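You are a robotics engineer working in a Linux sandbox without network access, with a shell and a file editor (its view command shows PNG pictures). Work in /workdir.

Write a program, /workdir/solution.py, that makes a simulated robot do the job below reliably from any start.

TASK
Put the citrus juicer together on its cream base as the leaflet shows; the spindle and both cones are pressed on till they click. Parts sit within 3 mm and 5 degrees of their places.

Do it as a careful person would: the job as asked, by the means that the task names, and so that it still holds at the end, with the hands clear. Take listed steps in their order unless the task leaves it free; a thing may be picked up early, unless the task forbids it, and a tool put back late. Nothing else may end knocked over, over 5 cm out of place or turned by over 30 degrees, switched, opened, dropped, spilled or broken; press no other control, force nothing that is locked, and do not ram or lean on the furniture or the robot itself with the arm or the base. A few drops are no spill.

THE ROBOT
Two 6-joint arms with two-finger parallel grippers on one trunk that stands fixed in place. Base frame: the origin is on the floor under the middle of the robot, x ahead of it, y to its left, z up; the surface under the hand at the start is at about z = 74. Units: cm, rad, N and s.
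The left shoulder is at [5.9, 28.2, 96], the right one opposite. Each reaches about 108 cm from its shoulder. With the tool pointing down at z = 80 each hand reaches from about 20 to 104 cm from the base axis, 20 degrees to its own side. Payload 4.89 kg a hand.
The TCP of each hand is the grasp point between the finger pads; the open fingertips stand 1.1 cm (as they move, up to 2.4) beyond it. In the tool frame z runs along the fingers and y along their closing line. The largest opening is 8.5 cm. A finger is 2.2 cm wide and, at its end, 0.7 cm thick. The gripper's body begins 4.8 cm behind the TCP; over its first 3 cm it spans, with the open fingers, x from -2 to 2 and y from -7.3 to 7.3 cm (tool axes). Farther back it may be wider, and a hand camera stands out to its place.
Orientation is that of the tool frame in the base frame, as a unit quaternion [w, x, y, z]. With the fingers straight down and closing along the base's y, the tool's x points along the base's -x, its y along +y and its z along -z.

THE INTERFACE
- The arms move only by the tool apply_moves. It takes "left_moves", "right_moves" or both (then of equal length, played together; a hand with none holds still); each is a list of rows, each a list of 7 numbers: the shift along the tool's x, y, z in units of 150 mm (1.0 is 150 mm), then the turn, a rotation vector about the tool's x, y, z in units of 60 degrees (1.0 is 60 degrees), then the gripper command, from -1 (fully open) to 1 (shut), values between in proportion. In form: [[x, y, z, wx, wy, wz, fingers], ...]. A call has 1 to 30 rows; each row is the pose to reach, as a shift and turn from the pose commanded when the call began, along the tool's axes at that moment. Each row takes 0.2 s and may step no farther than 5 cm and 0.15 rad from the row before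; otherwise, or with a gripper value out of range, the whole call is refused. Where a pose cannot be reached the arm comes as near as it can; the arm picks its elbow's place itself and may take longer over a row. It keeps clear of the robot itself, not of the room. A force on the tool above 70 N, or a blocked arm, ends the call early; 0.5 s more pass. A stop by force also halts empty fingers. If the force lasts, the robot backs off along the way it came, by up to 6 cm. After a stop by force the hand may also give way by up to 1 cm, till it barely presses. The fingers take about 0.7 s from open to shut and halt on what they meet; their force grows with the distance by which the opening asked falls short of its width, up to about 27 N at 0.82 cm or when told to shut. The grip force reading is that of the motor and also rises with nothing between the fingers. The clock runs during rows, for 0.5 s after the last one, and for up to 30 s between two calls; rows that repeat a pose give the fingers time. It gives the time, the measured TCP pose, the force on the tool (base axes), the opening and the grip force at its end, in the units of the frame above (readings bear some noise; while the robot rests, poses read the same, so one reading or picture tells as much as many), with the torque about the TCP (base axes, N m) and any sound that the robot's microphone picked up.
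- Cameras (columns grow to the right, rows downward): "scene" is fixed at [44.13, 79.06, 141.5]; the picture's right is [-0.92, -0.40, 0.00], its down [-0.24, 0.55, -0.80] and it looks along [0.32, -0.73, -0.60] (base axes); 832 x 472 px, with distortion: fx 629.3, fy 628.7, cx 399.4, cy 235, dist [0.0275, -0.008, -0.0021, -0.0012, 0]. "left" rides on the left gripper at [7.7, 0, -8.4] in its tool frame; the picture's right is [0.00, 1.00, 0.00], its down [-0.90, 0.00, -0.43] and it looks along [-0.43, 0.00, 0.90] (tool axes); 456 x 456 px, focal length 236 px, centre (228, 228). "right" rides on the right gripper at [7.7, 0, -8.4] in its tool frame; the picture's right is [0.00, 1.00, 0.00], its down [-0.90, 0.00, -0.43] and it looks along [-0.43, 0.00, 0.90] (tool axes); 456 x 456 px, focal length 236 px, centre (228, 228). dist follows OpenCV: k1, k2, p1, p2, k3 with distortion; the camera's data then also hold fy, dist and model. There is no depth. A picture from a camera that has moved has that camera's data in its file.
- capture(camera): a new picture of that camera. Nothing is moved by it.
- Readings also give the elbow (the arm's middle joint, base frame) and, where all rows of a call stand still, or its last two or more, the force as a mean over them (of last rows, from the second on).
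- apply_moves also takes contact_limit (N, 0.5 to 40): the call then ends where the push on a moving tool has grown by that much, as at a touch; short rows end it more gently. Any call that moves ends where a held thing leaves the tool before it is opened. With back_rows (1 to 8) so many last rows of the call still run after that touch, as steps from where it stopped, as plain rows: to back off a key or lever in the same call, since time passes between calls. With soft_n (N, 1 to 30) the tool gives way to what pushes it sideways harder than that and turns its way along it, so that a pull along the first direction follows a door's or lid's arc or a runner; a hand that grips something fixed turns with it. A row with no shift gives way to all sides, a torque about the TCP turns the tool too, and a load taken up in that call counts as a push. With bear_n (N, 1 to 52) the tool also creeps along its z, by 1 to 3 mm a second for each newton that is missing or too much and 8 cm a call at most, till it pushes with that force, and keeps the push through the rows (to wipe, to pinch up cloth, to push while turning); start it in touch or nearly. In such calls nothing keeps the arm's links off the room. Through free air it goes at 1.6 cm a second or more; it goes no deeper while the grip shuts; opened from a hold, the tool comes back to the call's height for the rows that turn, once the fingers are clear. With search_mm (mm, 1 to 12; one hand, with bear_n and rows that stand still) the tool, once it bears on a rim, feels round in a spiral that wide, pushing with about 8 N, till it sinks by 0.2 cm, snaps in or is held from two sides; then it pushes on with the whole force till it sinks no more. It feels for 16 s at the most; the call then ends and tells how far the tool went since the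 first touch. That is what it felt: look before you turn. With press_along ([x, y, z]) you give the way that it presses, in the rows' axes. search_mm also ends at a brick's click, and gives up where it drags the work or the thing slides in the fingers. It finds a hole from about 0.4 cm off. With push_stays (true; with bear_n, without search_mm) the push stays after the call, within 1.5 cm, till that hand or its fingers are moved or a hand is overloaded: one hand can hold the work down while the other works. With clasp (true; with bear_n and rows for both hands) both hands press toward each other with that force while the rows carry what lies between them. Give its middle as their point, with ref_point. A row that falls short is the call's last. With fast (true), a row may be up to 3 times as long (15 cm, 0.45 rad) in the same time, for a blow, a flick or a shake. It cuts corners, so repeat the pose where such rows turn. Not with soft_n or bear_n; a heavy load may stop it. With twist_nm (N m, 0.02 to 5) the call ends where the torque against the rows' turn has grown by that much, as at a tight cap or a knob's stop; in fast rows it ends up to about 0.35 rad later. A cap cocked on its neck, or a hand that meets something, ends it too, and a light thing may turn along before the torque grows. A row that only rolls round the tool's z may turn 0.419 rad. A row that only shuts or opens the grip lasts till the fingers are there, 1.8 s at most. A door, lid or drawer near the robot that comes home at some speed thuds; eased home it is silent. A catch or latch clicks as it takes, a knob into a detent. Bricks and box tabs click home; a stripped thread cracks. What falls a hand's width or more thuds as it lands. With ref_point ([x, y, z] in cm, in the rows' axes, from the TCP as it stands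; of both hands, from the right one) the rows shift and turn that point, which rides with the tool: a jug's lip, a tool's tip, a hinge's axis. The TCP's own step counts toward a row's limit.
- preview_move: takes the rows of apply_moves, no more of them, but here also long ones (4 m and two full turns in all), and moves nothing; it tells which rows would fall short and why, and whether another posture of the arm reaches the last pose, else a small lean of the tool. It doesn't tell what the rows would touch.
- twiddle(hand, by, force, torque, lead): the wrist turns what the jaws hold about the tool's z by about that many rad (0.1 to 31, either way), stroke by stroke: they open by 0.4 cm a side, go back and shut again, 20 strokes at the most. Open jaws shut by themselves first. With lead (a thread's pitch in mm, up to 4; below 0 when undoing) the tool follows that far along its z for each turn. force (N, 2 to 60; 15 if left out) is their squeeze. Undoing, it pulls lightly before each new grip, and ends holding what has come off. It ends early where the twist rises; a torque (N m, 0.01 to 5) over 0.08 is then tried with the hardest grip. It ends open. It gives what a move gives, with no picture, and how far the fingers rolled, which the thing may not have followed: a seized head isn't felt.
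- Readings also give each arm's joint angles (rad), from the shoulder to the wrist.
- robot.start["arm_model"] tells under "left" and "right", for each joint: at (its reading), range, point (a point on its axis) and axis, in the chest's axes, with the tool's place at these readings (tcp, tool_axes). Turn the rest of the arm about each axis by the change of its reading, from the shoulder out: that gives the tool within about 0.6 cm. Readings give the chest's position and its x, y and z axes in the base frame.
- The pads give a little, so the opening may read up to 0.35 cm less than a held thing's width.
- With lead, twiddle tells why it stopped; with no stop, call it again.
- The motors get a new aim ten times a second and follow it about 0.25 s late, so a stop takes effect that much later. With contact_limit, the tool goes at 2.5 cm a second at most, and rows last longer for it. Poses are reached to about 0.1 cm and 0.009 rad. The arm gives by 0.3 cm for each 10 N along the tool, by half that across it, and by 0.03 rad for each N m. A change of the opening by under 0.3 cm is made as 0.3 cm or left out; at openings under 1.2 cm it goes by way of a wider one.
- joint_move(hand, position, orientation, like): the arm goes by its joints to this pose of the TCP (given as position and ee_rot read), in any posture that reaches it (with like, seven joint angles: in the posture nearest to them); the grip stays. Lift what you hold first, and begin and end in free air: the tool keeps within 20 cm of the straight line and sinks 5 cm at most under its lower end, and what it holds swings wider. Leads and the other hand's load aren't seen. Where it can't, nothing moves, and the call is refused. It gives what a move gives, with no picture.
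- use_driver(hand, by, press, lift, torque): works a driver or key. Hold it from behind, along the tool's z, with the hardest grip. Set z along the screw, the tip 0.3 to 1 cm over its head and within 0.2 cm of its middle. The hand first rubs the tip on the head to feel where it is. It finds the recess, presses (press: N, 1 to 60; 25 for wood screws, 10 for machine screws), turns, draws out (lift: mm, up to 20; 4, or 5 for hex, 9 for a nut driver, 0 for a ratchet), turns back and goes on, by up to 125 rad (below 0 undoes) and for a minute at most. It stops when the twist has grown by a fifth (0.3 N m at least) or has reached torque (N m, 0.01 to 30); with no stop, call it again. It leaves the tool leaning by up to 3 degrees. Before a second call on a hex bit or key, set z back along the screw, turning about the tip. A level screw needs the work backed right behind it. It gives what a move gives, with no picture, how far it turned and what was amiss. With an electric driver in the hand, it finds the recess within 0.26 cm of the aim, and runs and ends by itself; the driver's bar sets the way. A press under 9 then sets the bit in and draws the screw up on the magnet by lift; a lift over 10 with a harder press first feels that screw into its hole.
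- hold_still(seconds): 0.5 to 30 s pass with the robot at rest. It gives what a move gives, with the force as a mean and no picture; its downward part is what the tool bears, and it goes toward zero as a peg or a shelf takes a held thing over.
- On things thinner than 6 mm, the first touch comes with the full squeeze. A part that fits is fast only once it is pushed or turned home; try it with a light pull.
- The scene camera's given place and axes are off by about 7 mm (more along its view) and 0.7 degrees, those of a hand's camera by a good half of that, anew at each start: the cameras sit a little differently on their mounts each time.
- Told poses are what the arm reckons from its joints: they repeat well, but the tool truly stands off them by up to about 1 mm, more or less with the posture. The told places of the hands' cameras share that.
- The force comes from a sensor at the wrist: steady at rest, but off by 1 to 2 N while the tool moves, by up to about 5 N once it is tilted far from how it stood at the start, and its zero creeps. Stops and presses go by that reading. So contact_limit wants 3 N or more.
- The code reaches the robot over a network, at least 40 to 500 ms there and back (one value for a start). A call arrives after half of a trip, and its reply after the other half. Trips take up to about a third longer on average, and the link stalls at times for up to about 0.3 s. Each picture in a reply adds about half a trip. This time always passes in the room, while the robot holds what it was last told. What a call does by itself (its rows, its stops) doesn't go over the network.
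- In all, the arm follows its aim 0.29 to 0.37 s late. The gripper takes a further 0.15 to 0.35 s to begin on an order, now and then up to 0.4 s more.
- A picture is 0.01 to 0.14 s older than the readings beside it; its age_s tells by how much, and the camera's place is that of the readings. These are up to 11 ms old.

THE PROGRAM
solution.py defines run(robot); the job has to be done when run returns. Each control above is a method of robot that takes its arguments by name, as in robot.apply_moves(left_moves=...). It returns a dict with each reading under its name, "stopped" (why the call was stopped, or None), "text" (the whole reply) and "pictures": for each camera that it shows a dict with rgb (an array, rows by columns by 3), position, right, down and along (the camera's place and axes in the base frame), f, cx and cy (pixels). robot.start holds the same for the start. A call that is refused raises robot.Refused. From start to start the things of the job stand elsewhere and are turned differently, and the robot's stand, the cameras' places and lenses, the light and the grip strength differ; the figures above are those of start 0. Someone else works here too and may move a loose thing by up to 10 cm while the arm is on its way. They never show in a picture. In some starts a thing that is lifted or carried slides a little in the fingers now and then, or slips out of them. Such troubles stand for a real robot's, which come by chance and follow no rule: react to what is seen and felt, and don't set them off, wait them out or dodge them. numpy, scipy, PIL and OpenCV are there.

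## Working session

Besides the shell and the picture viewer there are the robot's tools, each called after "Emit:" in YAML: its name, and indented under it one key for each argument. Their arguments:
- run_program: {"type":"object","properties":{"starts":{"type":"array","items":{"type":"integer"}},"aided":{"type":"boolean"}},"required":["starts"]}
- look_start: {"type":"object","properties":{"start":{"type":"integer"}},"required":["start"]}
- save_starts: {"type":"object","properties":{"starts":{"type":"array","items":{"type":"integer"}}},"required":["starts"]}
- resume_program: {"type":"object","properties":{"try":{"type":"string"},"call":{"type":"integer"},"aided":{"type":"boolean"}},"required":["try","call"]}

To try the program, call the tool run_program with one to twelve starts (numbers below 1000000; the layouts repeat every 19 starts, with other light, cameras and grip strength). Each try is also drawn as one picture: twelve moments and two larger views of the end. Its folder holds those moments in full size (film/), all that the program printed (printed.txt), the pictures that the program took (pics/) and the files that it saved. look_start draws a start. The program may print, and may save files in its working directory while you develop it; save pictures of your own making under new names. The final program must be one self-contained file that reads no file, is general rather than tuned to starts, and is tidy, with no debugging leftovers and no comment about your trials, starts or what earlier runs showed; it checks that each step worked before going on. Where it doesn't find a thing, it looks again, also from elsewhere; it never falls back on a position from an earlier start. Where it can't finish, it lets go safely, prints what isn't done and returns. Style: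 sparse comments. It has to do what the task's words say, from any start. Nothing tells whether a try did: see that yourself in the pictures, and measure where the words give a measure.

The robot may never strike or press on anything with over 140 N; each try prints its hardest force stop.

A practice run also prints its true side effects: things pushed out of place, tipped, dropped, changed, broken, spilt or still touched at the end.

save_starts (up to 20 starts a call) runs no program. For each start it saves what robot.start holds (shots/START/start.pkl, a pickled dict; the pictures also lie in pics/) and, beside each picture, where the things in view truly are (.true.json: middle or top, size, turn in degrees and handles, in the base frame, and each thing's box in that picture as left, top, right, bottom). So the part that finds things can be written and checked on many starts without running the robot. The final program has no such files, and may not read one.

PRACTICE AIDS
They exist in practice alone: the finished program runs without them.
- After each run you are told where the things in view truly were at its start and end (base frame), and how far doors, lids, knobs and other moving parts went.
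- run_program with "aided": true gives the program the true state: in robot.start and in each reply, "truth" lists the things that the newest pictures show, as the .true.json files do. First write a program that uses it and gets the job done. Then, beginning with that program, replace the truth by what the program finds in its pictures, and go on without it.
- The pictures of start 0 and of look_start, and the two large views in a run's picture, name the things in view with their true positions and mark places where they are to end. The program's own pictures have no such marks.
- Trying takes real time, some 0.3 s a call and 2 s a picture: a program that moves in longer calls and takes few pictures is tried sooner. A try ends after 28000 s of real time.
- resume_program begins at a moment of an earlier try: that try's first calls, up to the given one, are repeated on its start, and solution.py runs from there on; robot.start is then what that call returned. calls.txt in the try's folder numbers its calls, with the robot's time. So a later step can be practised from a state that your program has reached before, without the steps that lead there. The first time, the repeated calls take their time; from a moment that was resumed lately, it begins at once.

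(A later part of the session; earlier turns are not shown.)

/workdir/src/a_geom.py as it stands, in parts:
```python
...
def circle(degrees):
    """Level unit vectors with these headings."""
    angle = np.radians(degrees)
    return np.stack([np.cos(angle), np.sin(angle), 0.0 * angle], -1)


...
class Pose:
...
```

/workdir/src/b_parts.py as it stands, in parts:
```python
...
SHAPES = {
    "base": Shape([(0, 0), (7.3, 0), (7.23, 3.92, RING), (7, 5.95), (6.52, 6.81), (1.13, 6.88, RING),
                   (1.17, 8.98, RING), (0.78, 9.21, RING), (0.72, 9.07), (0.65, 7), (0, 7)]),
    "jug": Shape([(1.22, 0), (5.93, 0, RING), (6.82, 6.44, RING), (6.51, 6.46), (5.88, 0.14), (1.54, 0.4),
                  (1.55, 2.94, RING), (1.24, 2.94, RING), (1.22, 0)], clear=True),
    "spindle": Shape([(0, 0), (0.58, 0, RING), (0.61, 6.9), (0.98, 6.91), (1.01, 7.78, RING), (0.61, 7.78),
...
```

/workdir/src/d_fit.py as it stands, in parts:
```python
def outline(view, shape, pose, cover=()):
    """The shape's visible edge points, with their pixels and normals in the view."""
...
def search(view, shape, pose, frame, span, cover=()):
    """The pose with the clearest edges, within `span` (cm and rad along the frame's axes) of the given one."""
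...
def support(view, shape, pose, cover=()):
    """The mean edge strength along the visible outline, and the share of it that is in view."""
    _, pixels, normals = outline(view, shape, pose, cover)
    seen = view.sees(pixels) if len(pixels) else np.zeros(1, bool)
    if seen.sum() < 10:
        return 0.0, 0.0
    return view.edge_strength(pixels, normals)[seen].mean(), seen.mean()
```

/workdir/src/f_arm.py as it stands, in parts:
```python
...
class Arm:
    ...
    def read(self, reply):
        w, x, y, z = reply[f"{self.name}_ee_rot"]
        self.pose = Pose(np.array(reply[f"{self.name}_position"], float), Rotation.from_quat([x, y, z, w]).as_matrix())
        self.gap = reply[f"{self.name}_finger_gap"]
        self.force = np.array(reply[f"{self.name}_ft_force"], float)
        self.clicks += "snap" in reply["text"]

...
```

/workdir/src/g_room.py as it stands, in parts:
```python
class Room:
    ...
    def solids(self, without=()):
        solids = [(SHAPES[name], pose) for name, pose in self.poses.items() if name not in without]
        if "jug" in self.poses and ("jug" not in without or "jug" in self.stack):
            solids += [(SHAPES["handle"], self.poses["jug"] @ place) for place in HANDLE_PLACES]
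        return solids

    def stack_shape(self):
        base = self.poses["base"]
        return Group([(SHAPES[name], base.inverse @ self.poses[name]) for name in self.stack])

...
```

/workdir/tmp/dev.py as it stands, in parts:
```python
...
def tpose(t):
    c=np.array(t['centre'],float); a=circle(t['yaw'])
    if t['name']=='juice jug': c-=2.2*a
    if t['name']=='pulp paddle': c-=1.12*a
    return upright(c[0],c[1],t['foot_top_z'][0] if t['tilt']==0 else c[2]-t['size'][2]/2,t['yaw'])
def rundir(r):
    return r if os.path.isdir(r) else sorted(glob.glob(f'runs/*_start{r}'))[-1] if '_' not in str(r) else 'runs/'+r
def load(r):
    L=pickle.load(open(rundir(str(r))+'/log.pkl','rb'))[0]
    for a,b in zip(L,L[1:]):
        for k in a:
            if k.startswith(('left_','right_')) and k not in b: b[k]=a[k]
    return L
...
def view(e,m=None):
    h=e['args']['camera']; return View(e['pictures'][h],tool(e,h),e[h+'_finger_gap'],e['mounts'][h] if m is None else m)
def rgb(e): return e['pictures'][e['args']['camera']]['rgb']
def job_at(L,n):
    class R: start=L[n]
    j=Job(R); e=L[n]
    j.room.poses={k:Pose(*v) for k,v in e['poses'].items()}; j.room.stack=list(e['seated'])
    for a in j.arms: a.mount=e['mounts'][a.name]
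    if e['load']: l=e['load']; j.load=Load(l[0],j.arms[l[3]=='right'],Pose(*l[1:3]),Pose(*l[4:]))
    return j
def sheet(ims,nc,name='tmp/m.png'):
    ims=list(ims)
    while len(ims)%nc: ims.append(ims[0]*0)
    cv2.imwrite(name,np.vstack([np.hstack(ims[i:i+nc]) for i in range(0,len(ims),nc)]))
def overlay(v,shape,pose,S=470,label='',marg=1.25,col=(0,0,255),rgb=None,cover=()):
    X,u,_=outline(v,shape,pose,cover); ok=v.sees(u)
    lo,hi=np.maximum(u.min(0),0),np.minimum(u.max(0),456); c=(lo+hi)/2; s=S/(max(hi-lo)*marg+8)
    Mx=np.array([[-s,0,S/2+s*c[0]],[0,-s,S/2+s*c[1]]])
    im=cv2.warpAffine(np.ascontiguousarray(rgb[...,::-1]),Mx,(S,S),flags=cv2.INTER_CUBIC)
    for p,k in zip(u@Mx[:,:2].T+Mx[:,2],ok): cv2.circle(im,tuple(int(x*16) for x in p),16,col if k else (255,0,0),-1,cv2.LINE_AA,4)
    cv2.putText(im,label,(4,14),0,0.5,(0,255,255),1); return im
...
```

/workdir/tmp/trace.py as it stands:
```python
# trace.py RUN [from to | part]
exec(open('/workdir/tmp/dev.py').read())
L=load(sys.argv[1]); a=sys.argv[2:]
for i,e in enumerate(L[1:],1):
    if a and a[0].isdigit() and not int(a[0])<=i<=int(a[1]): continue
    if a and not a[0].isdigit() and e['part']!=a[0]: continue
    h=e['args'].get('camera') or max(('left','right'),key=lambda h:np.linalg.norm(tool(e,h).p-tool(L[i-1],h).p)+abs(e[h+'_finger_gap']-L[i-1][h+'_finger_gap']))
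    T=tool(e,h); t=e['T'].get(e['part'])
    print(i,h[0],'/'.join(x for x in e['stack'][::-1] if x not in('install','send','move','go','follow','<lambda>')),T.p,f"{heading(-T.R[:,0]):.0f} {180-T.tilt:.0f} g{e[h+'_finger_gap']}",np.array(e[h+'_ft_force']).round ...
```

```bash
cd /workdir && cat > tmp/moves.py <<'E'
# moves.py RUN.. : when did things move that were not held
exec(open('/workdir/tmp/dev.py').read())
for r in sys.argv[1:]:
  L=load(r); print('==',r)
  for a,b in zip(L,L[1:]):
    for k,t in b['T'].items():
        if k in a['T']:
            d=np.array(t['centre'])-a['T'][k]['centre']
            held=(b.get('load') and b['load'][0]==k) or (a.get('load') and a['load'][0]==k)
            if np.linalg.norm(d)>0.5 and not held: print(b['n'],k,np.array(a['T'][k]['centre']),'->',np.array(t['centre']),round(t['yaw']-a['T'][k]['yaw']),t['tilt'],b['part'],'/'.join(x for x in b['stack'][::-1] if x not in('send','move','go','follow')))
E
python3 tmp/moves.py 0 3; python3 tmp/trace.py 0 | sed -n '40,226p' | cut -c1-200 | awk 'NR%1==0' | grep -v "lower" | head -120
```

```text
== 0
44 large cone [89.9  3.3 76.8] -> [90.  11.4 76.8] 5 0 large cone fetch_awkward/put_aside/pick/travel
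195 base [76.   5.  78.6] -> [72.9  6.8 81.4] -4 33 spindle install/recover
195 jug [76.1  2.7 84.2] -> [70.   6.2 86.7] -5 33 spindle install/recover
196 base [72.9  6.8 81.4] -> [80.  12.7 78.6] 73 0 spindle install/recover
196 jug [70.   6.2 86.7] -> [82.  11.7 84.2] 66 0 spindle install/recover
196 large cone [90.  11.4 76.8] -> [90.5 11.3 76.8] -2 0 spindle install/recover
== 3
16 base [81.  10.  78.6] -> [75.1  8.4 78.6] 1 0 None survey/calibrate
40 r survey [ 69.99  -0.06 103.95] -101 0 g8.51 [0. 1. 0.] None
41 r survey [ 44.71 -51.85 106.35] -10 0 g8.51 [0. 0. 0.] None
42 l fetch_awkward/put_aside/pick/grip [ 44.88  52.05 106.13] 10 0 g7.52 [1. 0. 0.] (array([89.9,  3.3, 74. ]), 0)
43 l fetch_awkward/put_aside/pick/travel [ 89.63   3.42 106.24] -41 20 g7.52 [-0.  0. -0.] (array([89.9,  3.3, 74. ]), 0)
44 l fetch_awkward/put_aside/pick/travel [89.7   3.24 86.11] -40 5 g7.52 [0. 0. 0.] (array([90. , 11.4, 74. ]), 0)
45 l fetch_awkward/put_aside/pick/sight/look [89.7   3.24 86.11] -40 5 g7.52 [0. 0. 0.] (array([90. , 11.4, 74. ]), 0)
46 r fetch_awkward/recover/grip [ 44.72 -51.82 106.38] -10 0 g8.51 [ 0. -0.  0.] (array([90. , 11.4, 74. ]), 0)
47 l fetch_awkward/recover [89.72  3.2  91.05] -40 10 g7.52 [ 0.  0. -0.] (array([90. , 11.4, 74. ]), 0)
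48 l fetch_awkward/recover/find/travel [ 89.74   3.15 108.03] -41 25 g7.52 [-1. -0. -0.] (array([90. , 11.4, 74. ]), 0)
49 l fetch_awkward/recover/find/travel [ 83.98  10.   107.97] -20 15 g7.52 [-0.  0. -0.] (array([90. , 11.4, 74. ]), 0)
50 l fetch_awkward/recover/find/look [ 83.98  10.   107.97] -20 15 g7.52 [-0.  0. -0.] (array([90. , 11.4, 74. ]), 0)
51 l fetch_awkward/recover/find/travel [ 83.95  30.02 107.97] -0 15 g7.52 [-0. -0.  0.] (array([90. , 11.4, 74. ]), 0)
52 l fetch_awkward/recover/find/look [ 83.95  30.02 107.97] -0 15 g7.52 [-0. -0.  0.] (array([90. , 11.4, 74. ]), 0)
53 l put_on/travel [ 76.13   4.94 107.87] -10 1 g7.52 [0. 1. 0.] (array([86.95, 29.39, 74.  ]), 0)
54 l put_on/travel [75.88  4.88 89.41] -10 0 g7.52 [0. 0. 0.] (array([86.95, 29.39, 74.  ]), 0)
55 l put_on/look [75.88  4.88 89.41] -10 0 g7.52 [0. 0. 0.] (array([86.95, 29.39, 74.  ]), 0)
56 l put_on/pick/grip [75.9   4.91 89.46] -10 0 g4.93 [-0. -0. -0.] (array([86.95, 29.39, 74.  ]), 0)
57 l put_on/pick/travel [86.9  29.51 89.35] -8 0 g4.93 [ 0. -0.  0.] (array([86.95, 29.39, 74.  ]), 0)
58 l put_on/pick/travel [86.97 29.5  87.39] -8 0 g4.93 [0. 0. 0.] (array([86.95, 29.39, 74.  ]), 0)
59 l put_on/pick/sight/look [86.97 29.5  87.39] -8 0 g4.93 [0. 0. 0.] (array([86.95, 29.39, 74.  ]), 0)
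60 l put_on/pick [86.84 29.56 84.2 ] -8 0 g4.93 [0. 0. 0.] (array([86.95, 29.39, 74.  ]), 0)
61 l put_on/pick/sight/look [86.84 29.56 84.2 ] -8 0 g4.93 [0. 0. 0.] (array([86.95, 29.39, 74.  ]), 0)
62 l put_on/pick [86.92 29.62 84.24] -8 0 g4.93 [-0.  0.  0.] (array([86.95, 29.39, 74.  ]), 0)
63 l put_on/pick [86.84 29.53 77.19] -8 0 g4.93 [0. 0. 0.] (array([86.95, 29.39, 74.  ]), 0)
64 l put_on/pick/sight/look [86.84 29.53 77.19] -8 0 g4.93 [0. 0. 0.] (array([86.95, 29.39, 74.  ]), 0)
65 l put_on/pick/grip [86.84 29.54 77.21] -8 0 g3.17 [0. 0. 0.] (array([86.95, 29.49, 74.  ]), 0)
66 l put_on/pick [86.83 29.53 79.38] -8 0 g0.0 [-0.  0.  1.] (array([86.78, 29.7 , 74.  ]), 0) stopped in row 3 (left hand): the held thing left 
67 l recover/grip [86.86 29.53 79.3 ] -8 0 g4.95 [ 0.  0. -0.] (array([86.78, 29.6 , 74.  ]), 0)
68 l recover [86.87 29.53 84.31] -8 0 g4.95 [ 0.  0. -0.] (array([86.78, 29.6 , 74.  ]), 0)
69 l recover/find/travel [ 86.81  29.6  108.06] -8 0 g4.95 [0. 0. 0.] (array([86.78, 29.6 , 74.  ]), 0)
70 l recover/find/travel [ 83.98  30.   107.96] 0 15 g4.93 [-0.  1.  0.] (array([86.78, 29.6 , 74.  ]), 0)
71 l recover/find/look [ 83.98  30.   107.96] 0 15 g4.93 [-0.  1.  0.] (array([86.78, 29.6 , 74.  ]), 0)
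72 l recover/find/travel [ 84.08  10.1  108.01] -20 15 g4.95 [-0.  0.  0.] (array([86.78, 29.6 , 74.  ]), 0)
73 l recover/find/look [ 84.08  10.1  108.01] -20 15 g4.95 [-0.  0.  0.] (array([86.78, 29.6 , 74.  ]), 0)
74 l put_on/travel [ 75.96   5.07 108.09] 0 0 g4.95 [0. 1. 0.] (array([86.78, 29.6 , 74.  ]), 0)
75 l put_on/travel [76.08  4.97 89.39] 0 0 g4.93 [0. 0. 0.] (array([86.78, 29.6 , 74.  ]), 0)
76 l put_on/look [76.08  4.97 89.39] 0 0 g4.93 [0. 0. 0.] (array([86.78, 29.6 , 74.  ]), 0)
77 l put_on/pick/grip [76.09  4.98 89.4 ] 0 0 g4.93 [0. 0. 0.] (array([86.78, 29.6 , 74.  ]), 0)
78 l put_on/pick/travel [86.9  29.72 89.49] -4 0 g4.95 [-0.  0.  0.] (array([86.78, 29.6 , 74.  ]), 0)
79 l put_on/pick/travel [86.89 29.83 87.22] -4 0 g4.93 [-0.  0.  0.] (array([86.78, 29.6 , 74.  ]), 0)
80 l put_on/pick/sight/look [86.89 29.83 87.22] -4 0 g4.93 [-0.  0.  0.] (array([86.78, 29.6 , 74.  ]), 0)
81 l put_on/pick [86.78 29.66 84.21] -4 0 g4.93 [-0.  1. -0.] (array([86.78, 29.6 , 74.  ]), 0)
82 l put_on/pick/sight/look [86.78 29.66 84.21] -4 0 g4.93 [-0.  1. -0.] (array([86.78, 29.6 , 74.  ]), 0)
83 l put_on/pick [86.78 29.67 84.26] -4 0 g4.95 [-0.  1. -0.] (array([86.78, 29.6 , 74.  ]), 0)
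84 l put_on/pick [86.89 29.74 77.18] -4 0 g4.93 [-0.  0.  0.] (array([86.78, 29.6 , 74.  ]), 0)
85 l put_on/pick/sight/look [86.89 29.74 77.18] -4 0 g4.93 [-0.  0.  0.] (array([86.78, 29.6 , 74.  ]), 0)
86 l put_on/pick/grip [86.91 29.75 77.2 ] -4 0 g3.08 [0. 1. 0.] (array([86.78, 29.7 , 74.  ]), 0)
87 l put_on/pick [86.91 29.75 79.17] -4 0 g3.08 [-0.  0. -2.] (array([86.78, 29.7 , 75.9 ]), 0)
88 l put_on/bring/travel [86.88 29.74 88.2 ] -4 0 g0.0 [ 0.  1. -0.] (array([86.28, 31.3 , 74.  ]), 0) stopped in row 4 (left hand): the held thing left 
89 l recover/grip [86.91 29.75 88.21] -4 0 g4.93 [-0.  1. -0.] (array([86.28, 31.3 , 74.  ]), 0)
90 l recover [86.89 29.74 93.2 ] -4 0 g4.93 [ 0.  0. -1.] (array([86.28, 31.3 , 74.  ]), 0)
91 l recover/find/travel [ 86.84  29.72 107.97] -4 0 g4.93 [ 0.  0. -0.] (array([86.28, 31.3 , 74.  ]), 0)
92 l recover/find/travel [ 84.08  30.03 108.04] -0 15 g4.93 [-0.  1. -0.] (array([86.28, 31.3 , 74.  ]), 0)
93 l recover/find/look [ 84.08  30.03 108.04] -0 15 g4.93 [-0.  1. -0.] (array([86.28, 31.3 , 74.  ]), 0)
94 l recover/find/travel [ 83.99   9.93 108.  ] -20 15 g4.93 [-1.  0. -0.] (array([86.28, 31.3 , 74.  ]), 0)
95 l recover/find/look [ 83.99   9.93 108.  ] -20 15 g4.93 [-1.  0. -0.] (array([86.28, 31.3 , 74.  ]), 0)
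96 l put_on/travel [ 76.04   5.07 108.  ] 0 0 g4.93 [0. 0. 0.] (array([86.28, 31.3 , 74.  ]), 0)
97 l put_on/travel [76.    4.96 89.44] 0 0 g4.93 [0. 0. 0.] (array([86.28, 31.3 , 74.  ]), 0)
98 l put_on/look [76.    4.96 89.44] 0 0 g4.93 [0. 0. 0.] (array([86.28, 31.3 , 74.  ]), 0)
99 l put_on/pick/grip [75.98  4.95 89.45] 0 0 g4.93 [0. 0. 0.] (array([86.28, 31.3 , 74.  ]), 0)
100 l put_on/pick/travel [86.35 31.37 89.46] -4 0 g4.93 [-0.  0.  0.] (array([86.28, 31.3 , 74.  ]), 0)
101 l put_on/pick/travel [86.33 31.31 87.28] -4 0 g4.93 [-0.  0.  0.] (array([86.28, 31.3 , 74.  ]), 0)
102 l put_on/pick/sight/look [86.33 31.31 87.28] -4 0 g4.93 [-0.  0.  0.] (array([86.28, 31.3 , 74.  ]), 0)
103 l put_on/pick [86.31 31.37 84.17] -4 0 g4.93 [ 0.  1. -0.] (array([86.28, 31.3 , 74.  ]), 0)
104 l put_on/pick/sight/look [86.31 31.37 84.17] -4 0 g4.93 [ 0.  1. -0.] (array([86.28, 31.3 , 74.  ]), 0)
105 l put_on/pick [86.3  31.35 84.27] -4 0 g4.93 [-0.  0.  0.] (array([86.28, 31.3 , 74.  ]), 0)
106 l put_on/pick [86.43 31.31 77.16] -4 0 g4.93 [ 0. -0. -0.] (array([86.28, 31.3 , 74.  ]), 0)
107 l put_on/pick/sight/look [86.43 31.31 77.16] -4 0 g4.93 [ 0. -0. -0.] (array([86.28, 31.3 , 74.  ]), 0)
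108 l put_on/pick/grip [86.42 31.32 77.19] -4 0 g3.08 [-0.  0. -0.] (array([86.28, 31.3 , 74.  ]), 0)
109 l put_on/pick [86.43 31.35 79.19] -4 0 g3.08 [-0.  0. -2.] (array([86.28, 31.3 , 76.  ]), 0)
110 l put_on/bring/travel [86.4  31.28 88.29] -4 0 g3.08 [ 0.  0. -2.] (array([86.28, 31.3 , 85.1 ]), 0)
111 l put_on/bring/travel [76.08  5.05 88.2 ] 0 1 g3.08 [-0.  1. -2.] (array([75.92,  5.  , 84.9 ]), 0)
112 l put_on/bring/look [76.08  5.05 88.2 ] 0 1 g3.08 [-0.  1. -2.] (array([76.02,  5.1 , 84.9 ]), 0)
116 l put_on/release/grip [76.14  4.93 84.17] 0 1 g4.6 [-0.  1.  0.] (array([76.02,  4.9 , 81.  ]), 0)
117 l put_on/release [76.11  4.94 92.2 ] 0 1 g4.6 [ 0.  0. -1.] (array([76.02,  4.9 , 81.  ]), 0)
118 l put_on/inspect/look [76.11  4.94 92.2 ] 0 1 g4.6 [ 0.  0. -1.] (array([76.02,  4.9 , 81.  ]), 0)
119 l put_on/travel [76.16  4.99 94.35] 0 1 g4.6 [-0.  0. -0.] (array([72.1, 40.1, 74.6]), 0)
120 l put_on/travel [76.07  5.04 94.35] -20 0 g4.6 [-0.  1. -0.] (array([72.1, 40.1, 74.6]), 0)
121 l put_on/look [76.07  5.04 94.35] -20 0 g4.6 [-0.  1. -0.] (array([72.1, 40.1, 74.6]), 0)
122 l put_on/pick/grip [76.07  5.04 94.35] -20 0 g2.99 [-0.  1. -0.] (array([72.1, 40.1, 74.6]), 0)
123 l put_on/pick/travel [72.16 40.09 94.46] 10 0 g2.99 [-0.  0. -0.] (array([72.1, 40.1, 74.6]), 0)
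124 l put_on/pick/travel [72.06 40.23 92.31] 10 0 g2.99 [-0.  1.  0.] (array([72.1, 40.1, 74.6]), 0)
125 l put_on/pick/sight/look [72.06 40.23 92.31] 10 0 g2.99 [-0.  1.  0.] (array([72.1, 40.1, 74.6]), 0)
126 l put_on/pick [72.13 40.17 89.46] 10 0 g2.99 [-0.  1.  0.] (array([72.1, 40.1, 74.6]), 0)
127 l put_on/pick/sight/look [72.13 40.17 89.46] 10 0 g2.99 [-0.  1.  0.] (array([72.1, 40.1, 74.6]), 0)
128 l put_on/pick [72.11 40.13 89.34] 10 0 g2.99 [-0.  1.  0.] (array([72.1, 40.1, 74.6]), 0)
129 l put_on/pick [72.11 40.15 85.08] 10 0 g2.99 [-0.  0.  0.] (array([72.1, 40.1, 74.6]), 0)
130 l put_on/pick/sight/look [72.11 40.15 85.08] 10 0 g2.99 [-0.  0.  0.] (array([72.1, 40.1, 74.6]), 0)
131 l put_on/pick/grip [72.12 40.12 85.11] 10 0 g1.21 [0. 0. 0.] (array([72.1, 40.1, 74.6]), 0)
132 l put_on/pick [72.09 40.11 89.61] 10 0 g1.17 [ 0.  0. -1.] (array([72.1, 40.1, 77.8]), 0)
133 l put_on/bring/travel [72.07 40.21 99.8 ] 10 0 g1.17 [-0.  0. -2.] (array([72.1, 40.2, 88. ]), 0)
134 l put_on/bring/travel [76.    5.02 99.93] -20 0 g1.17 [ 0.  0. -0.] (array([76.  ,  4.9 , 88.15]), 1)
135 l put_on/bring/look [76.    5.02 99.93] -20 0 g1.17 [ 0.  0. -0.] (array([76.  ,  5.  , 88.15]), 1)
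195 l recover [65.71 10.35 93.6 ] -20 1 g1.23 [ 2. -4.  2.] (array([68.4 ,  9.1 , 82.95]), 39)
196 l recover [71.99 40.28 93.87] 10 1 g1.17 [-1.  0. -0.] (array([76.3 , 41.1 , 85.05]), 71)
197 l recover [72.22 40.08 90.41] 10 0 g1.17 [ 0. -0.  0.] (array([76.5 , 40.8 , 81.55]), 71)
202 l recover/release/grip [72.19 40.1  85.29] 10 0 g2.68 [-0.  0.  1.] (array([78.6 , 41.6 , 71.15]), 67)
203 l recover/release [72.17 40.12 90.41] 10 0 g2.68 [-0. -0.  0.] (array([78.6 , 41.6 , 71.15]), 67)
204 l recover/grip [72.18 40.12 90.42] 10 0 g2.97 [-0.  0.  0.] (array([78.6 , 41.6 , 71.15]), 67)
205 l recover [72.24 40.13 95.41] 10 0 g2.97 [-0.  0.  0.] (array([78.6 , 41.6 , 71.15]), 67)
206 l recover/find/travel [ 72.23  40.13 112.03] 10 0 g2.97 [-0.  1. -0.] (array([78.6 , 41.6 , 71.15]), 67)
207 l recover/find/travel [ 66.01  36.02 111.9 ] -0 8 g2.97 [-1.  1.  0.] (array([78.6 , 41.6 , 71.15]), 67)
208 l recover/find/look [ 66.01  36.02 111.9 ] -0 8 g2.97 [-1.  1.  0.] (array([78.6 , 41.6 , 71.15]), 67)
209 l recover/find/travel [ 84.02  29.93 112.08] 0 15 g2.97 [-0.  0.  0.] (array([78.6 , 41.6 , 71.15]), 67)
210 l recover/find/travel [ 83.95  29.99 107.96] 0 15 g2.97 [-1.  0.  0.] (array([78.6 , 41.6 , 71.15]), 67)
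211 l recover/find/look [ 83.95  29.99 107.96] 0 15 g2.97 [-1.  0.  0.] (array([78.6 , 41.6 , 71.15]), 67)
212 l recover/find/travel [ 84.05   9.99 108.  ] -20 15 g2.97 [-1.  0.  0.] (array([78.6 , 41.6 , 71.15]), 67)
213 l recover/find/look [ 84.05   9.99 108.  ] -20 15 g2.97 [-1.  0.  0.] (array([78.6 , 41.6 , 71.15]), 67)
214 l recover/find/travel [ 84.02  10.03 112.03] -20 15 g2.97 [-1.  0. -0.] (array([78.6 , 41.6 , 71.15]), 67)
215 l recover/find/travel [ 59.97   6.09 111.96] -0 0 g2.97 [0. 0. 0.] (array([78.6 , 41.6 , 71.15]), 67)
216 l recover/find/look [ 59.97   6.09 111.96] -0 0 g2.97 [0. 0. 0.] (array([78.6 , 41.6 , 71.15]), 67)
217 l recover/find/travel [ 45.02  51.98 111.99] 10 0 g2.97 [-0. -0.  1.] (array([78.6 , 41.6 , 71.15]), 67)
218 l recover/find/travel [ 44.87  51.97 105.99] 10 0 g2.97 [0. 0. 1.] (array([78.6 , 41.6 , 71.15]), 67)
219 r recover/find/travel [ 44.69 -51.8  111.96] -10 0 g8.51 [-0.  0. -0.] (array([78.6 , 41.6 , 71.15]), 67)
220 r recover/find/travel [ 60.04  -6.11 112.12] -0 0 g8.51 [-0.  0.  0.] (array([78.6 , 41.6 , 71.15]), 67)
221 r recover/find/look [ 60.04  -6.11 112.12] -0 0 g8.51 [-0.  0.  0.] (array([78.6 , 41.6 , 71.15]), 67)
222 r recover/find/travel [ 83.96  -9.76 112.03] 20 15 g8.51 [-0. -1.  0.] (array([78.6 , 41.6 , 71.15]), 67)
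223 r recover/find/travel [ 84.04  -9.94 107.97] 20 15 g8.51 [-0. -1.  0.] (array([78.6 , 41.6 , 71.15]), 67)
224 r recover/find/look [ 84.04  -9.94 107.97] 20 15 g8.51 [-0. -1.  0.] (array([78.6 , 41.6 , 71.15]), 67)
225 r  [ 44.92 -51.93 108.  ] -10 0 g8.51 [0. 1. 0.] None
```

View /workdir/runs/012_start0/film.png

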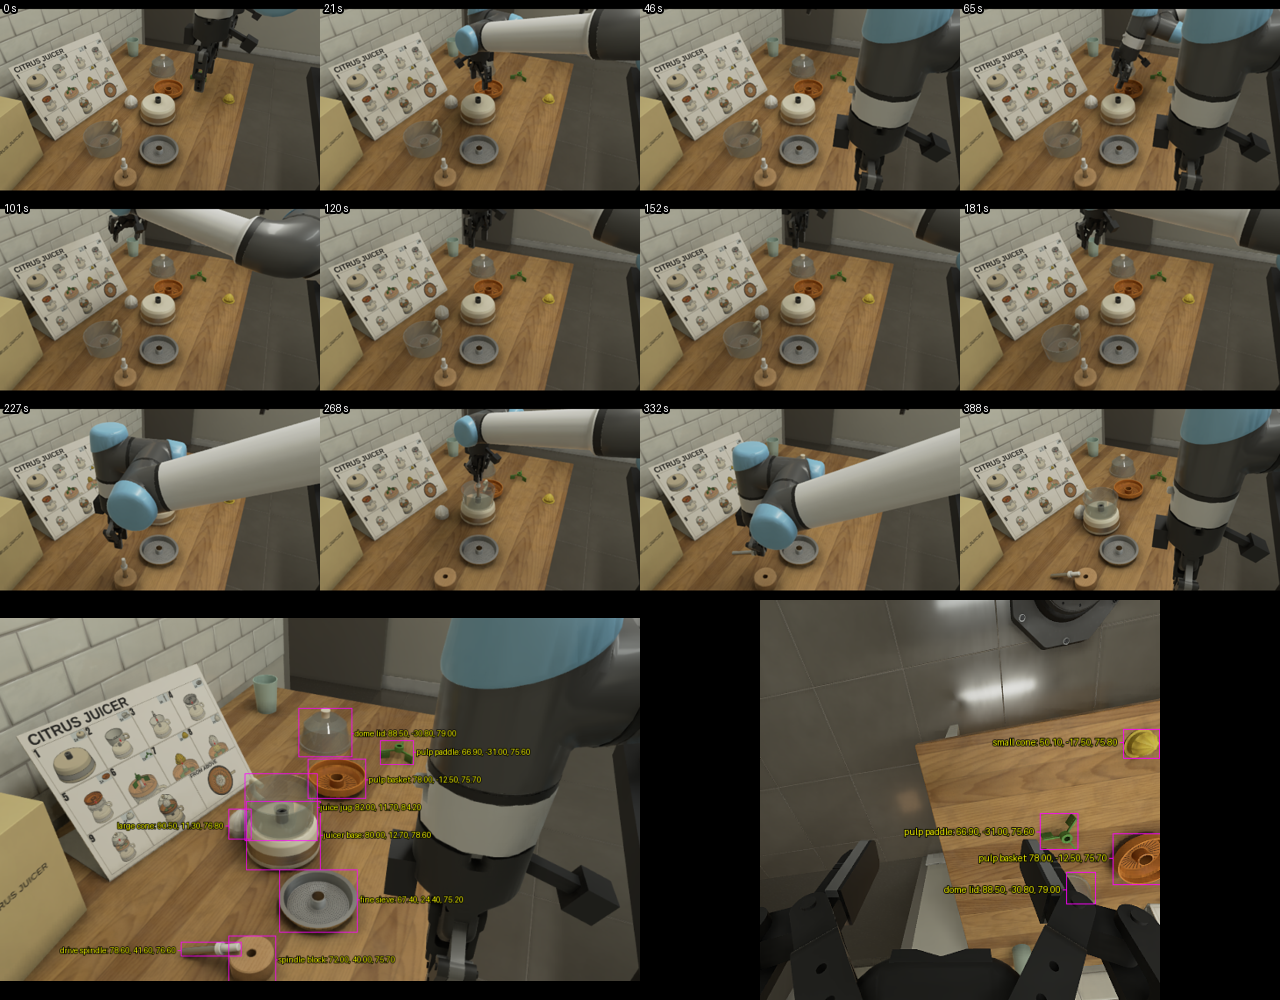

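```bash
cd /workdir && python3 tmp/trace.py 0 131 150 | cut -c1-220; python3 tmp/trace.py 0 190 202 | cut -c1-220; python3 - <<'E'
exec(open('/workdir/tmp/dev.py').read())
L=load(0)
for n in (131,132,135,136): print(n,L[n]['load'][1], L[n]['poses']['spindle'][0], L[n]['T']['spindle'])
v=view(L[135]); 
sheet([overlay(v,SHAPES['spindle'],Pose(*L[136]['poses']['spindle']),rgb=rgb(L[135])),overlay(v,SHAPES['spindle'],tpose(L[135]['T']['spindle']),rgb=rgb(L[135]))],2)
print(L[132]['text'])
E
```

```text
131 l put_on/pick/grip [72.12 40.12 85.11] 10 0 g1.21 [0. 0. 0.] (array([72.1, 40.1, 74.6]), 0)
132 l put_on/pick [72.09 40.11 89.61] 10 0 g1.17 [ 0.  0. -1.] (array([72.1, 40.1, 77.8]), 0)
133 l put_on/bring/travel [72.07 40.21 99.8 ] 10 0 g1.17 [-0.  0. -2.] (array([72.1, 40.2, 88. ]), 0)
134 l put_on/bring/travel [76.    5.02 99.93] -20 0 g1.17 [ 0.  0. -0.] (array([76.  ,  4.9 , 88.15]), 1)
135 l put_on/bring/look [76.    5.02 99.93] -20 0 g1.17 [ 0.  0. -0.] (array([76.  ,  5.  , 88.15]), 1)
136 l put_on/lower [76.15  5.02 99.94] -20 0 g1.17 [ 0.  1. -1.] (array([76.2 ,  4.9 , 88.05]), 1)
137 l put_on/lower [ 76.15   5.02 100.01] -20 1 g1.17 [-0.  1. -1.] (array([76.2 ,  4.9 , 88.15]), 1)
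138 l put_on/lower [76.05  4.97 95.06] -21 0 g1.17 [-0.  0.  0.] (array([76.  ,  4.9 , 83.25]), 1)
139 l put_on/lower [76.18  5.03 92.94] -20 0 g1.17 [0. 0. 0.] (array([76.1 ,  5.  , 81.15]), 1) stopped in row 11 (left hand): the force on the to
140 l put_on/lower [76.13  5.12 93.57] -20 0 g1.17 [ 0. -0. -1.] (array([76.1 ,  5.1 , 81.75]), 1)
141 l put_on/lower [76.24  4.94 93.52] -20 0 g1.17 [ 0.  1. -0.] (array([76.1 ,  4.9 , 81.75]), 1)
142 l put_on/lower [76.23  4.97 92.96] -20 0 g1.17 [-1.  1.  0.] (array([76.1 ,  5.  , 81.15]), 1) stopped in row 5 (left hand): the force on the too
143 l put_on/lower [76.23  4.97 93.58] -20 0 g1.17 [-0.  0. -1.] (array([76.1 ,  5.  , 81.75]), 1)
144 l put_on/lower [76.16  5.07 93.56] -20 0 g1.17 [ 0. -1. -0.] (array([76.1 ,  5.1 , 81.75]), 1)
145 l put_on/lower [76.18  5.09 92.95] -20 0 g1.17 [-0. -0.  1.] (array([76.1 ,  5.  , 81.15]), 1) stopped in row 5 (left hand): the force on the too
146 l put_on/lower [76.16  5.1  93.57] -20 0 g1.17 [-0.  1. -1.] (array([76.1 ,  5.1 , 81.75]), 1)
147 l put_on/lower [76.06  5.11 93.57] -20 0 g1.17 [ 0.  0. -0.] (array([76.  ,  5.1 , 81.75]), 1)
148 l put_on/lower [76.07  5.12 92.97] -20 0 g1.17 [0. 0. 0.] (array([76.  ,  5.1 , 81.15]), 1) stopped in row 5 (left hand): the force on the too
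149 l put_on/lower [76.08  5.12 93.58] -20 0 g1.17 [ 0.  0. -0.] (array([76.  ,  5.1 , 81.75]), 1)
150 l put_on/lower [75.99  5.06 93.55] -20 0 g1.17 [ 0.  0. -1.] (array([76.  ,  5.  , 81.75]), 1)
190 l put_on/lower [76.29  4.77 93.01] -20 0 g1.17 [0. 0. 2.] (array([76.2 ,  4.9 , 81.15]), 2) stopped in row 5 (left hand): the force on the too
191 l put_on/lower [76.27  4.77 93.59] -20 0 g1.17 [ 0.  0. -0.] (array([76.1 ,  4.9 , 81.75]), 2)
192 l put_on/lower [76.31  4.88 93.6 ] -20 0 g1.17 [-0. -0. -0.] (array([76.2 ,  5.  , 81.65]), 2)
193 l put_on/lower [76.32  4.89 93.03] -20 0 g1.17 [-0.  0.  1.] (array([76.2 ,  4.9 , 81.15]), 2) stopped in row 5 (left hand): the force on the too
194 l put_on/lower [76.31  4.89 93.6 ] -20 0 g1.17 [ 0. -0. -0.] (array([76.2 ,  4.9 , 81.75]), 2)
195 l recover [65.71 10.35 93.6 ] -20 1 g1.23 [ 2. -4.  2.] (array([68.4 ,  9.1 , 82.95]), 39)
196 l recover [71.99 40.28 93.87] 10 1 g1.17 [-1.  0. -0.] (array([76.3 , 41.1 , 85.05]), 71)
197 l recover [72.22 40.08 90.41] 10 0 g1.17 [ 0. -0.  0.] (array([76.5 , 40.8 , 81.55]), 71)
198 l recover/lower [72.2  40.19 90.42] 10 0 g1.17 [-0.  0.  0.] (array([76.5 , 40.9 , 81.55]), 71)
199 l recover/lower [72.23 40.12 90.38] 10 0 g1.17 [-0.  1.  0.] (array([76.5 , 40.9 , 81.55]), 71)
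200 l recover/lower [72.29 40.15 85.6 ] 10 0 g1.17 [-0.  0.  0.] (array([76.6 , 40.8 , 76.75]), 71)
201 l recover/lower [72.19 40.1  85.28] 10 0 g1.17 [0. 0. 0.] (array([76.5 , 40.9 , 76.45]), 71)
202 l recover/release/grip [72.19 40.1  85.29] 10 0 g2.68 [-0.  0.  1.] (array([78.6 , 41.6 , 71.15]), 67)Traceback (most recent call last):
  File "<stdin>", line 3, in <module>
TypeError: 'NoneType' object is not subscriptable
```

```bash
cd /workdir && python3 - <<'E'
exec(open('/workdir/tmp/dev.py').read())
L=load(0)
for n in (132,135,136): print(n,L[n]['load'][1], L[n]['poses']['spindle'][0], L[n]['T']['spindle'])
v=view(L[135]); 
sheet([overlay(v,SHAPES['spindle'],Pose(*L[136]['poses']['spindle']),rgb=rgb(L[135])),overlay(v,SHAPES['spindle'],tpose(L[135]['T']['spindle']),rgb=rgb(L[135])),cv2.resize(rgb(L[135])[::-1,::-1,::-1],(470,470))],3)
print(L[132]['text'])
E
```

```text
132 [ 0.01  0.01 10.5 ] [72.06 40.15 74.61] {'name': 'drive spindle', 'centre': [72.1, 40.1, 83.2], 'size': [2.0, 2.0, 10.9], 'yaw': -91.0, 'tilt': 0, 'foot_top_z': [77.8, 88.7]}
135 [ 0.01  0.01 10.5 ] [72.06 40.15 74.61] {'name': 'drive spindle', 'centre': [76.0, 5.0, 93.6], 'size': [2.0, 2.0, 10.9], 'yaw': -121.0, 'tilt': 1, 'foot_top_z': [88.1, 99.0]}
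136 [ 0.16  0.04 11.32] [75.86  5.07 88.61] {'name': 'drive spindle', 'centre': [76.2, 4.9, 93.5], 'size': [2.0, 2.0, 10.9], 'yaw': -121.0, 'tilt': 1, 'foot_top_z': [88.1, 99.0]}
t: 238.5
left_position: [72.09, 40.11, 89.61]
left_ee_rot: [-0.003, -0.086, 0.996, 0.0]
left_ft_force: [0.2, 0.5, -1.0]
left_moment: [-0.08, 0.01, -0.01]
left_finger_gap: 1.17
left_gripper_force: 26.5
left_joint angles: [-0.175, 0.508, 0.0, 1.576, 2.08, 1.571, -0.002]
left_elbow: [26.5, 44.89, 133.12]
right_position: [44.73, -51.83, 106.35]
right_ee_rot: [0.0, 0.091, 0.996, -0.003]
right_ft_force: [0.0, 0.3, 0.1]
right_moment: [-0.04, 0.01, -0.01]
right_finger_gap: 8.51
right_gripper_force: 0.2
right_joint angles: [-0.588, -0.262, 0.0, 2.0, 1.74, 1.576, -0.405]
right_elbow: [-2.79, -35.29, 136.99]
left joints allow a turn about the tool's z of: [2.967, -2.967]
chest position: [0.02, -0.01, 96.02]
chest axes: [[1.0, 0.0, -0.0001], [0.0, 1.0, 0.0], [0.0001, 0.0, 1.0]]
```

View /workdir/tmp/m.png

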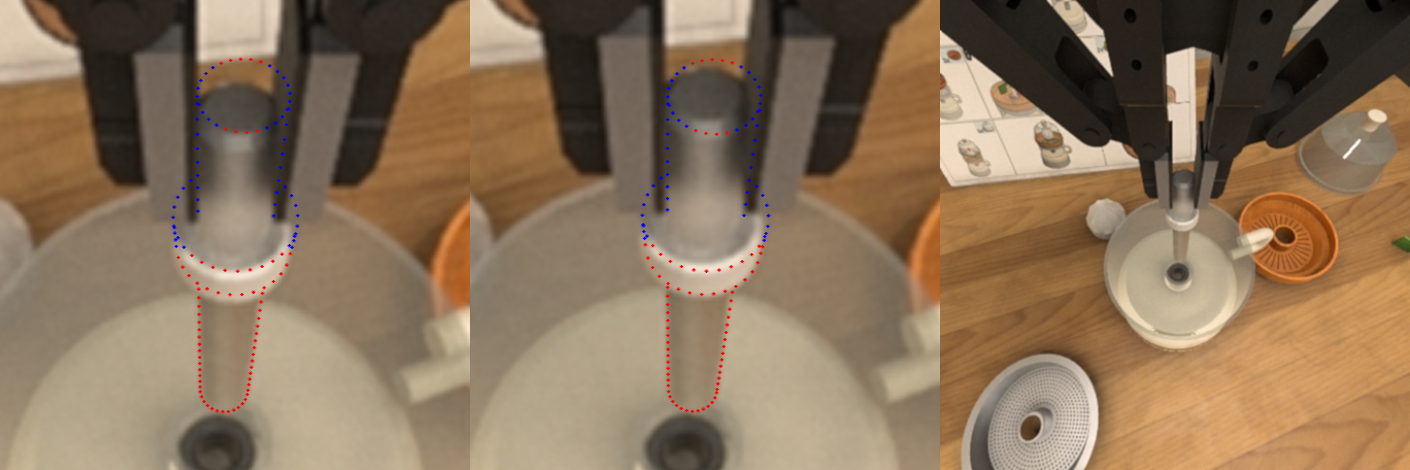

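```bash
cd /workdir && cat > tmp/maps.py <<'E'
exec(open('/workdir/tmp/dev.py').read())
ims=[]
for r in sys.argv[1:]:
    L,cl,co=pickle.load(open(rundir(r)+'/log.pkl','rb'))
    im=np.dstack([co*120,np.clip(cl*8,0,255),(cl==0)*255]).astype(np.uint8)
    im=cv2.resize(im,None,fx=2,fy=2,interpolation=cv2.INTER_NEAREST)
    e=next(e for e in L if e.get('part'))
    for k,t in e['T'].items():
        p=tpose(t).p; cv2.circle(im,(int((p[1]+70)*4),int((p[0]-38)*4)),int(SHAPES[k].radius*4),(255,255,255),1)
    im=np.ascontiguousarray(im[::-1,::-1]); cv2.putText(im,r,(4,14),0,0.5,(0,255,255),1); ims.append(im)
sheet(ims,2)
E
python3 tmp/maps.py 0 1 3
```

```text
(no output)
```

View /workdir/tmp/m.png

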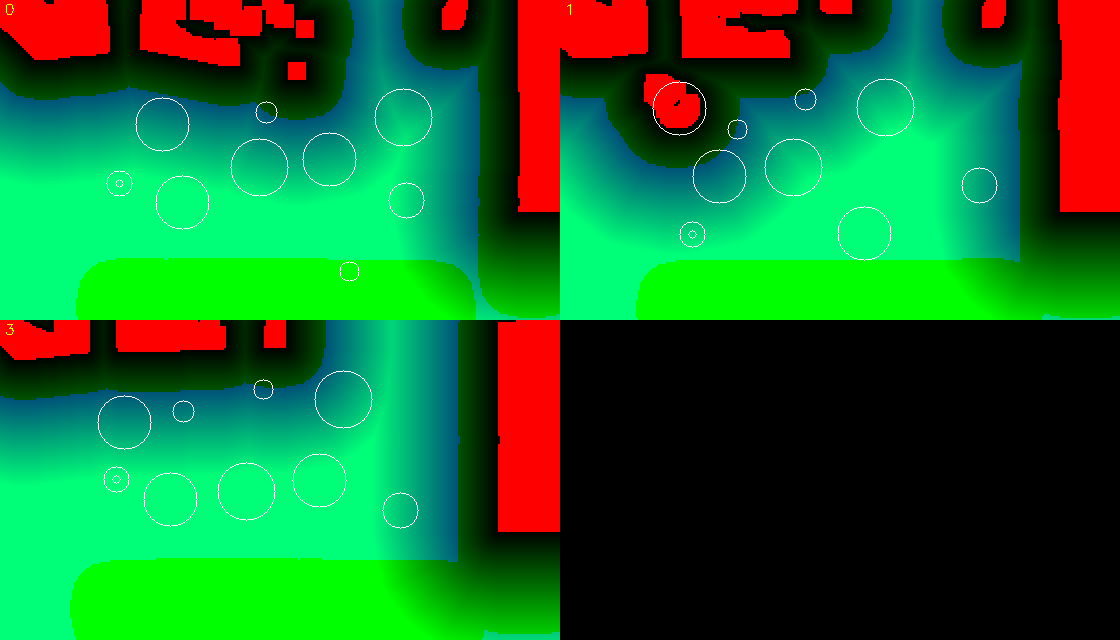

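```bash
cd /workdir && python3 - <<'E'
exec(open('/workdir/tmp/dev.py').read())
L=load(1)
e=next(e for e in L if e.get('part'))
for k,v in e['poses'].items(): print(k,v[0],tpose(e['T'][k]).p)
caps=[e for e in L if e['call']=='capture' and 'survey' in e['stack']]
print([c['n'] for c in caps])
L0=load(0); caps0=[e for e in L0 if e['call']=='capture' and 'survey' in e['stack']]
sheet([rgb(c)[::-1,::-1,::-1] for c in caps[:3]+caps0[1:3]+caps0[10:11]],3)
E
```

```text
base [76.28 11.48 74.05] [76.2 11.5 74. ]
large cone [93.32  8.55 74.  ] [93.2  8.6 74. ]
sieve [73.92 30.13 74.  ] [73.9 30.1 74. ]
block [59.33 36.71 74.  ] [59.4 36.8 74. ]
spindle [59.33 36.71 74.6 ] [59.4 36.8 74.6]
basket [59.63 -6.14 74.  ] [59.5 -6.1 74. ]
small cone [85.73 25.72 74.  ] [85.7 25.7 74. ]
lid [ 91.38 -11.47  74.  ] [ 91.2 -11.5  74. ]
paddle [ 71.75 -35.    74.  ] [ 71.52 -34.91  74.  ]
jug [ 89.61 -11.73  74.  ] [90.99 40.02 74.  ]
[3, 5, 7, 9, 11, 13, 15, 17, 19, 23, 25, 27, 29, 31, 33, 35, 37, 39]
```

View /workdir/tmp/m.png

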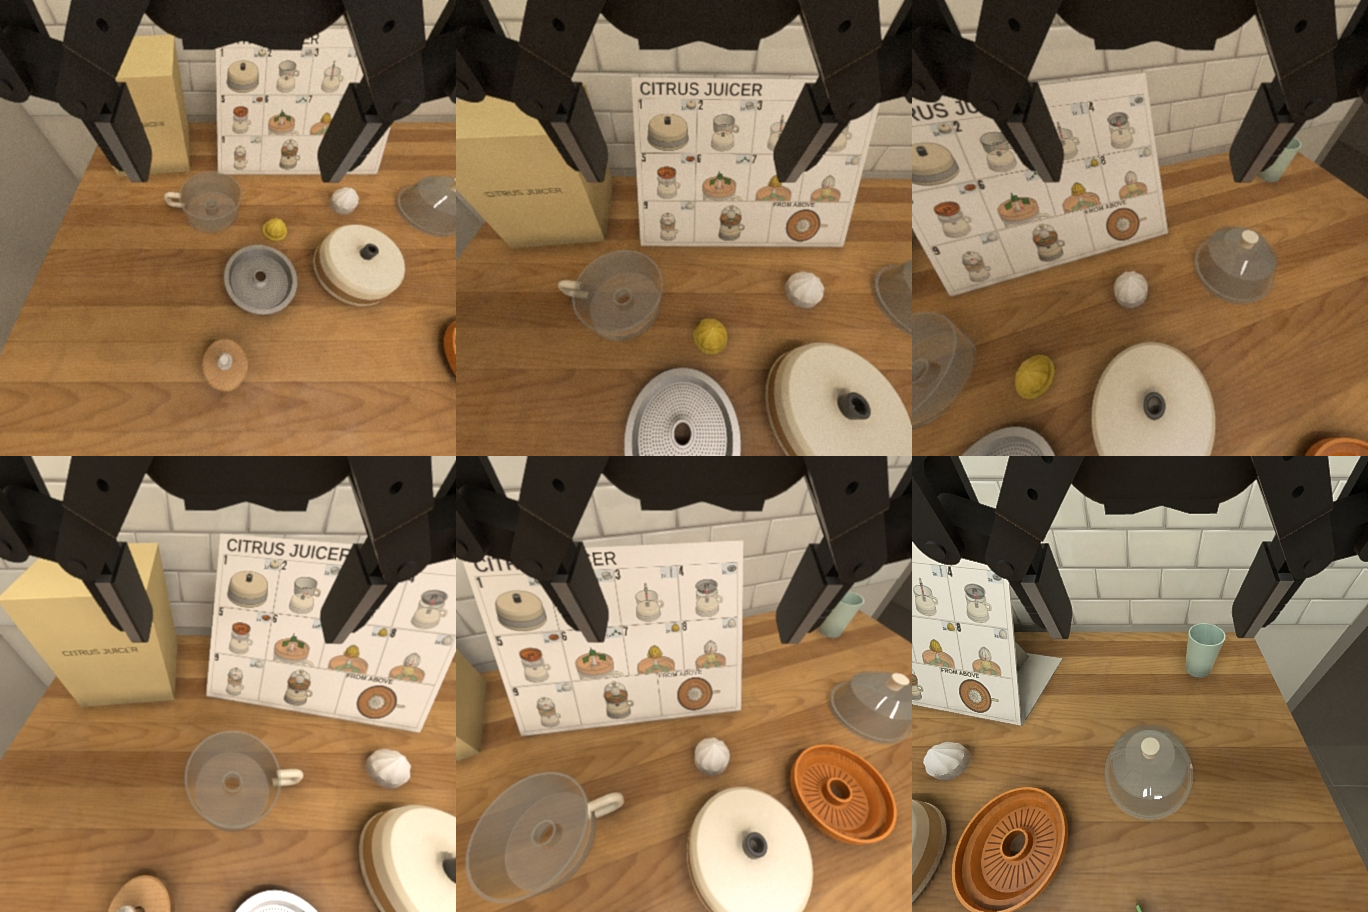

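```bash
cd /workdir && python3 - <<'E'
exec(open('/workdir/tmp/dev.py').read())
for r in ('012_start3','012_start0'):
  L=load(r)
  for i,e in enumerate(L[:-1]):
    if e['call']=='capture' and e['stack'][1] in('put_on','bring','inspect'):
        j=job_at(L,i+1); room=j.room; v=view(e)
        room.stack=list(e['seated'])
        if e['stack'][1]=='put_on': pass
        sh=room.stack_shape(); base=room.poses['base']; cover=room.solids(room.stack)
        if e['stack'][1]=='inspect': cover=room.solids(room.stack+[e['part']])
        s=support(v,sh,base,cover); n=len(outline(v,sh,base,cover)[0])
        wrong=[support(v,sh,search(v,sh,base+4*circle(a),base+4*circle(a),[.5,.5,0,0,0,0],cover),cover)[0] for a in range(0,360,45)]
        print(r[-6:],i,e['part'],e['stack'][1],np.array(s),n,'wrong',np.array(wrong), base.p-tpose(e['T']['base']).p)
E
```

```text
start3 74 small cone bring [0.59 0.13] 231 wrong [0.61 0.16 0.15 0.24 0.08 0.12 0.41 0.32] [-0.05  0.06  0.04]
start3 82 jug put_on [0.76 0.96] 250 wrong [0.06 0.03 0.06 0.06 0.04 0.08 0.11 0.11] [0.02 0.05 0.04]
start3 96 jug bring [0.48 0.92] 248 wrong [0.03 0.03 0.05 0.08 0.02 0.18 0.13 0.17] [0.02 0.05 0.04]
start3 102 jug inspect [0.61 0.98] 252 wrong [0.04 0.06 0.06 0.03 0.05 0.13 0.05 0.16] [0.02 0.05 0.04]
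start3 105 spindle put_on [0.53 0.96] 513 wrong [0.04 0.06 0.04 0.05 0.03 0.04 0.06 0.05] [0.03 0.05 0.04]
start3 119 spindle bring [0.56 0.98] 488 wrong [0.06 0.07 0.06 0.05 0.05 0.05 0.05 0.07] [0.03 0.09 0.04]
start3 133 spindle inspect [0.53 0.96] 514 wrong [0.05 0.08 0.05 0.05 0.04 0.04 0.05 0.06] [0.03 0.09 0.04]
start3 135 sieve put_on [0.55 0.97] 579 wrong [0.05 0.06 0.05 0.05 0.05 0.05 0.05 0.05] [0.01 0.08 0.04]
start3 149 sieve bring [0.67 1.  ] 93 wrong [0.   0.45 0.06 0.05 0.05 0.07 0.26 0.  ] [0.01 0.08 0.04]
start3 156 sieve inspect [0.26 0.95] 593 wrong [0.16 0.2  0.13 0.16 0.16 0.14 0.16 0.13] [0.01 0.08 0.04]
start3 161 basket put_on [0.67 1.  ] 453 wrong [0.17 0.16 0.12 0.1  0.11 0.09 0.1  0.11] [-0.11  0.08  0.04]
start3 176 basket bring [0.74 1.  ] 119 wrong [0.   0.   0.38 0.04 0.07 0.04 0.06 0.17] [-0.11  0.08  0.04]
start3 183 basket inspect [0.52 0.92] 450 wrong [0.12 0.14 0.15 0.1  0.11 0.11 0.08 0.11] [-0.11  0.08  0.04]
start3 186 paddle put_on [0.7  0.96] 619 wrong [0.13 0.14 0.11 0.12 0.16 0.13 0.11 0.1 ] [-0.09  0.07  0.04]
start3 200 paddle bring [0.66 0.94] 586 wrong [0.1  0.17 0.12 0.12 0.17 0.13 0.13 0.11] [-0.1   0.07  0.04]
start3 207 paddle inspect [0.63 0.89] 607 wrong [0.13 0.16 0.15 0.08 0.13 0.12 0.1  0.1 ] [-0.1   0.07  0.04]
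start3 213 small cone put_on [0.73 0.93] 674 wrong [0.14 0.1  0.14 0.14 0.15 0.1  0.14 0.13] [0.   0.04 0.04]
start3 227 small cone bring [0.71 0.9 ] 462 wrong [0.13 0.13 0.11 0.15 0.13 0.1  0.13 0.14] [0.01 0.05 0.04]
start3 241 small cone inspect [0.54 0.97] 673 wrong [0.14 0.11 0.14 0.14 0.14 0.15 0.15 0.16] [0.01 0.05 0.04]
start3 244 large cone put_on [0.75 1.  ] 610 wrong [0.14 0.13 0.1  0.1  0.13 0.11 0.13 0.14] [0.   0.06 0.04]
start3 258 large cone bring [0.74 1.  ] 518 wrong [0.14 0.08 0.1  0.09 0.14 0.1  0.1  0.18] [0.01 0.06 0.04]
start3 273 large cone inspect [0.61 1.  ] 611 wrong [0.12 0.11 0.09 0.09 0.12 0.1  0.13 0.16] [0.01 0.06 0.04]
start3 278 lid put_on [0.76 1.  ] 559 wrong [0.17 0.14 0.11 0.06 0.11 0.11 0.07 0.11] [-0.09  0.04  0.04]
start3 292 lid bring [0.72 1.  ] 210 wrong [0.52 0.62 0.21 0.03 0.12 0.13 0.04 0.05] [-0.09  0.04  0.04]
start3 299 lid inspect [0.44 1.  ] 549 wrong [0.11 0.13 0.09 0.05 0.06 0.08 0.05 0.1 ] [-0.09  0.04  0.04]
start0 55 jug put_on [0.72 1.  ] 248 wrong [0.07 0.08 0.04 0.05 0.03 0.04 0.06 0.08] [ 0.04  0.05 -0.11]
start0 76 jug put_on [0.69 0.93] 225 wrong [0.06 0.05 0.06 0.03 0.03 0.04 0.05 0.09] [ 0.04  0.07 -0.11]
start0 98 jug put_on [0.7  0.93] 227 wrong [0.06 0.06 0.05 0.03 0.03 0.04 0.04 0.09] [ 0.04  0.08 -0.11]
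start0 112 jug bring [0.38 0.91] 223 wrong [0.04 0.15 0.04 0.02 0.02 0.02 0.03 0.15] [ 0.04  0.08 -0.11]
start0 118 jug inspect [0.55 0.98] 252 wrong [0.04 0.14 0.04 0.06 0.02 0.08 0.04 0.13] [ 0.04  0.08 -0.11]
start0 121 spindle put_on [0.5  0.96] 512 wrong [0.04 0.07 0.04 0.03 0.04 0.04 0.07 0.05] [ 0.04  0.07 -0.11]
start0 135 spindle bring [0.51 0.97] 477 wrong [0.07 0.05 0.04 0.04 0.04 0.04 0.05 0.07] [ 0.02  0.07 -0.11]
```

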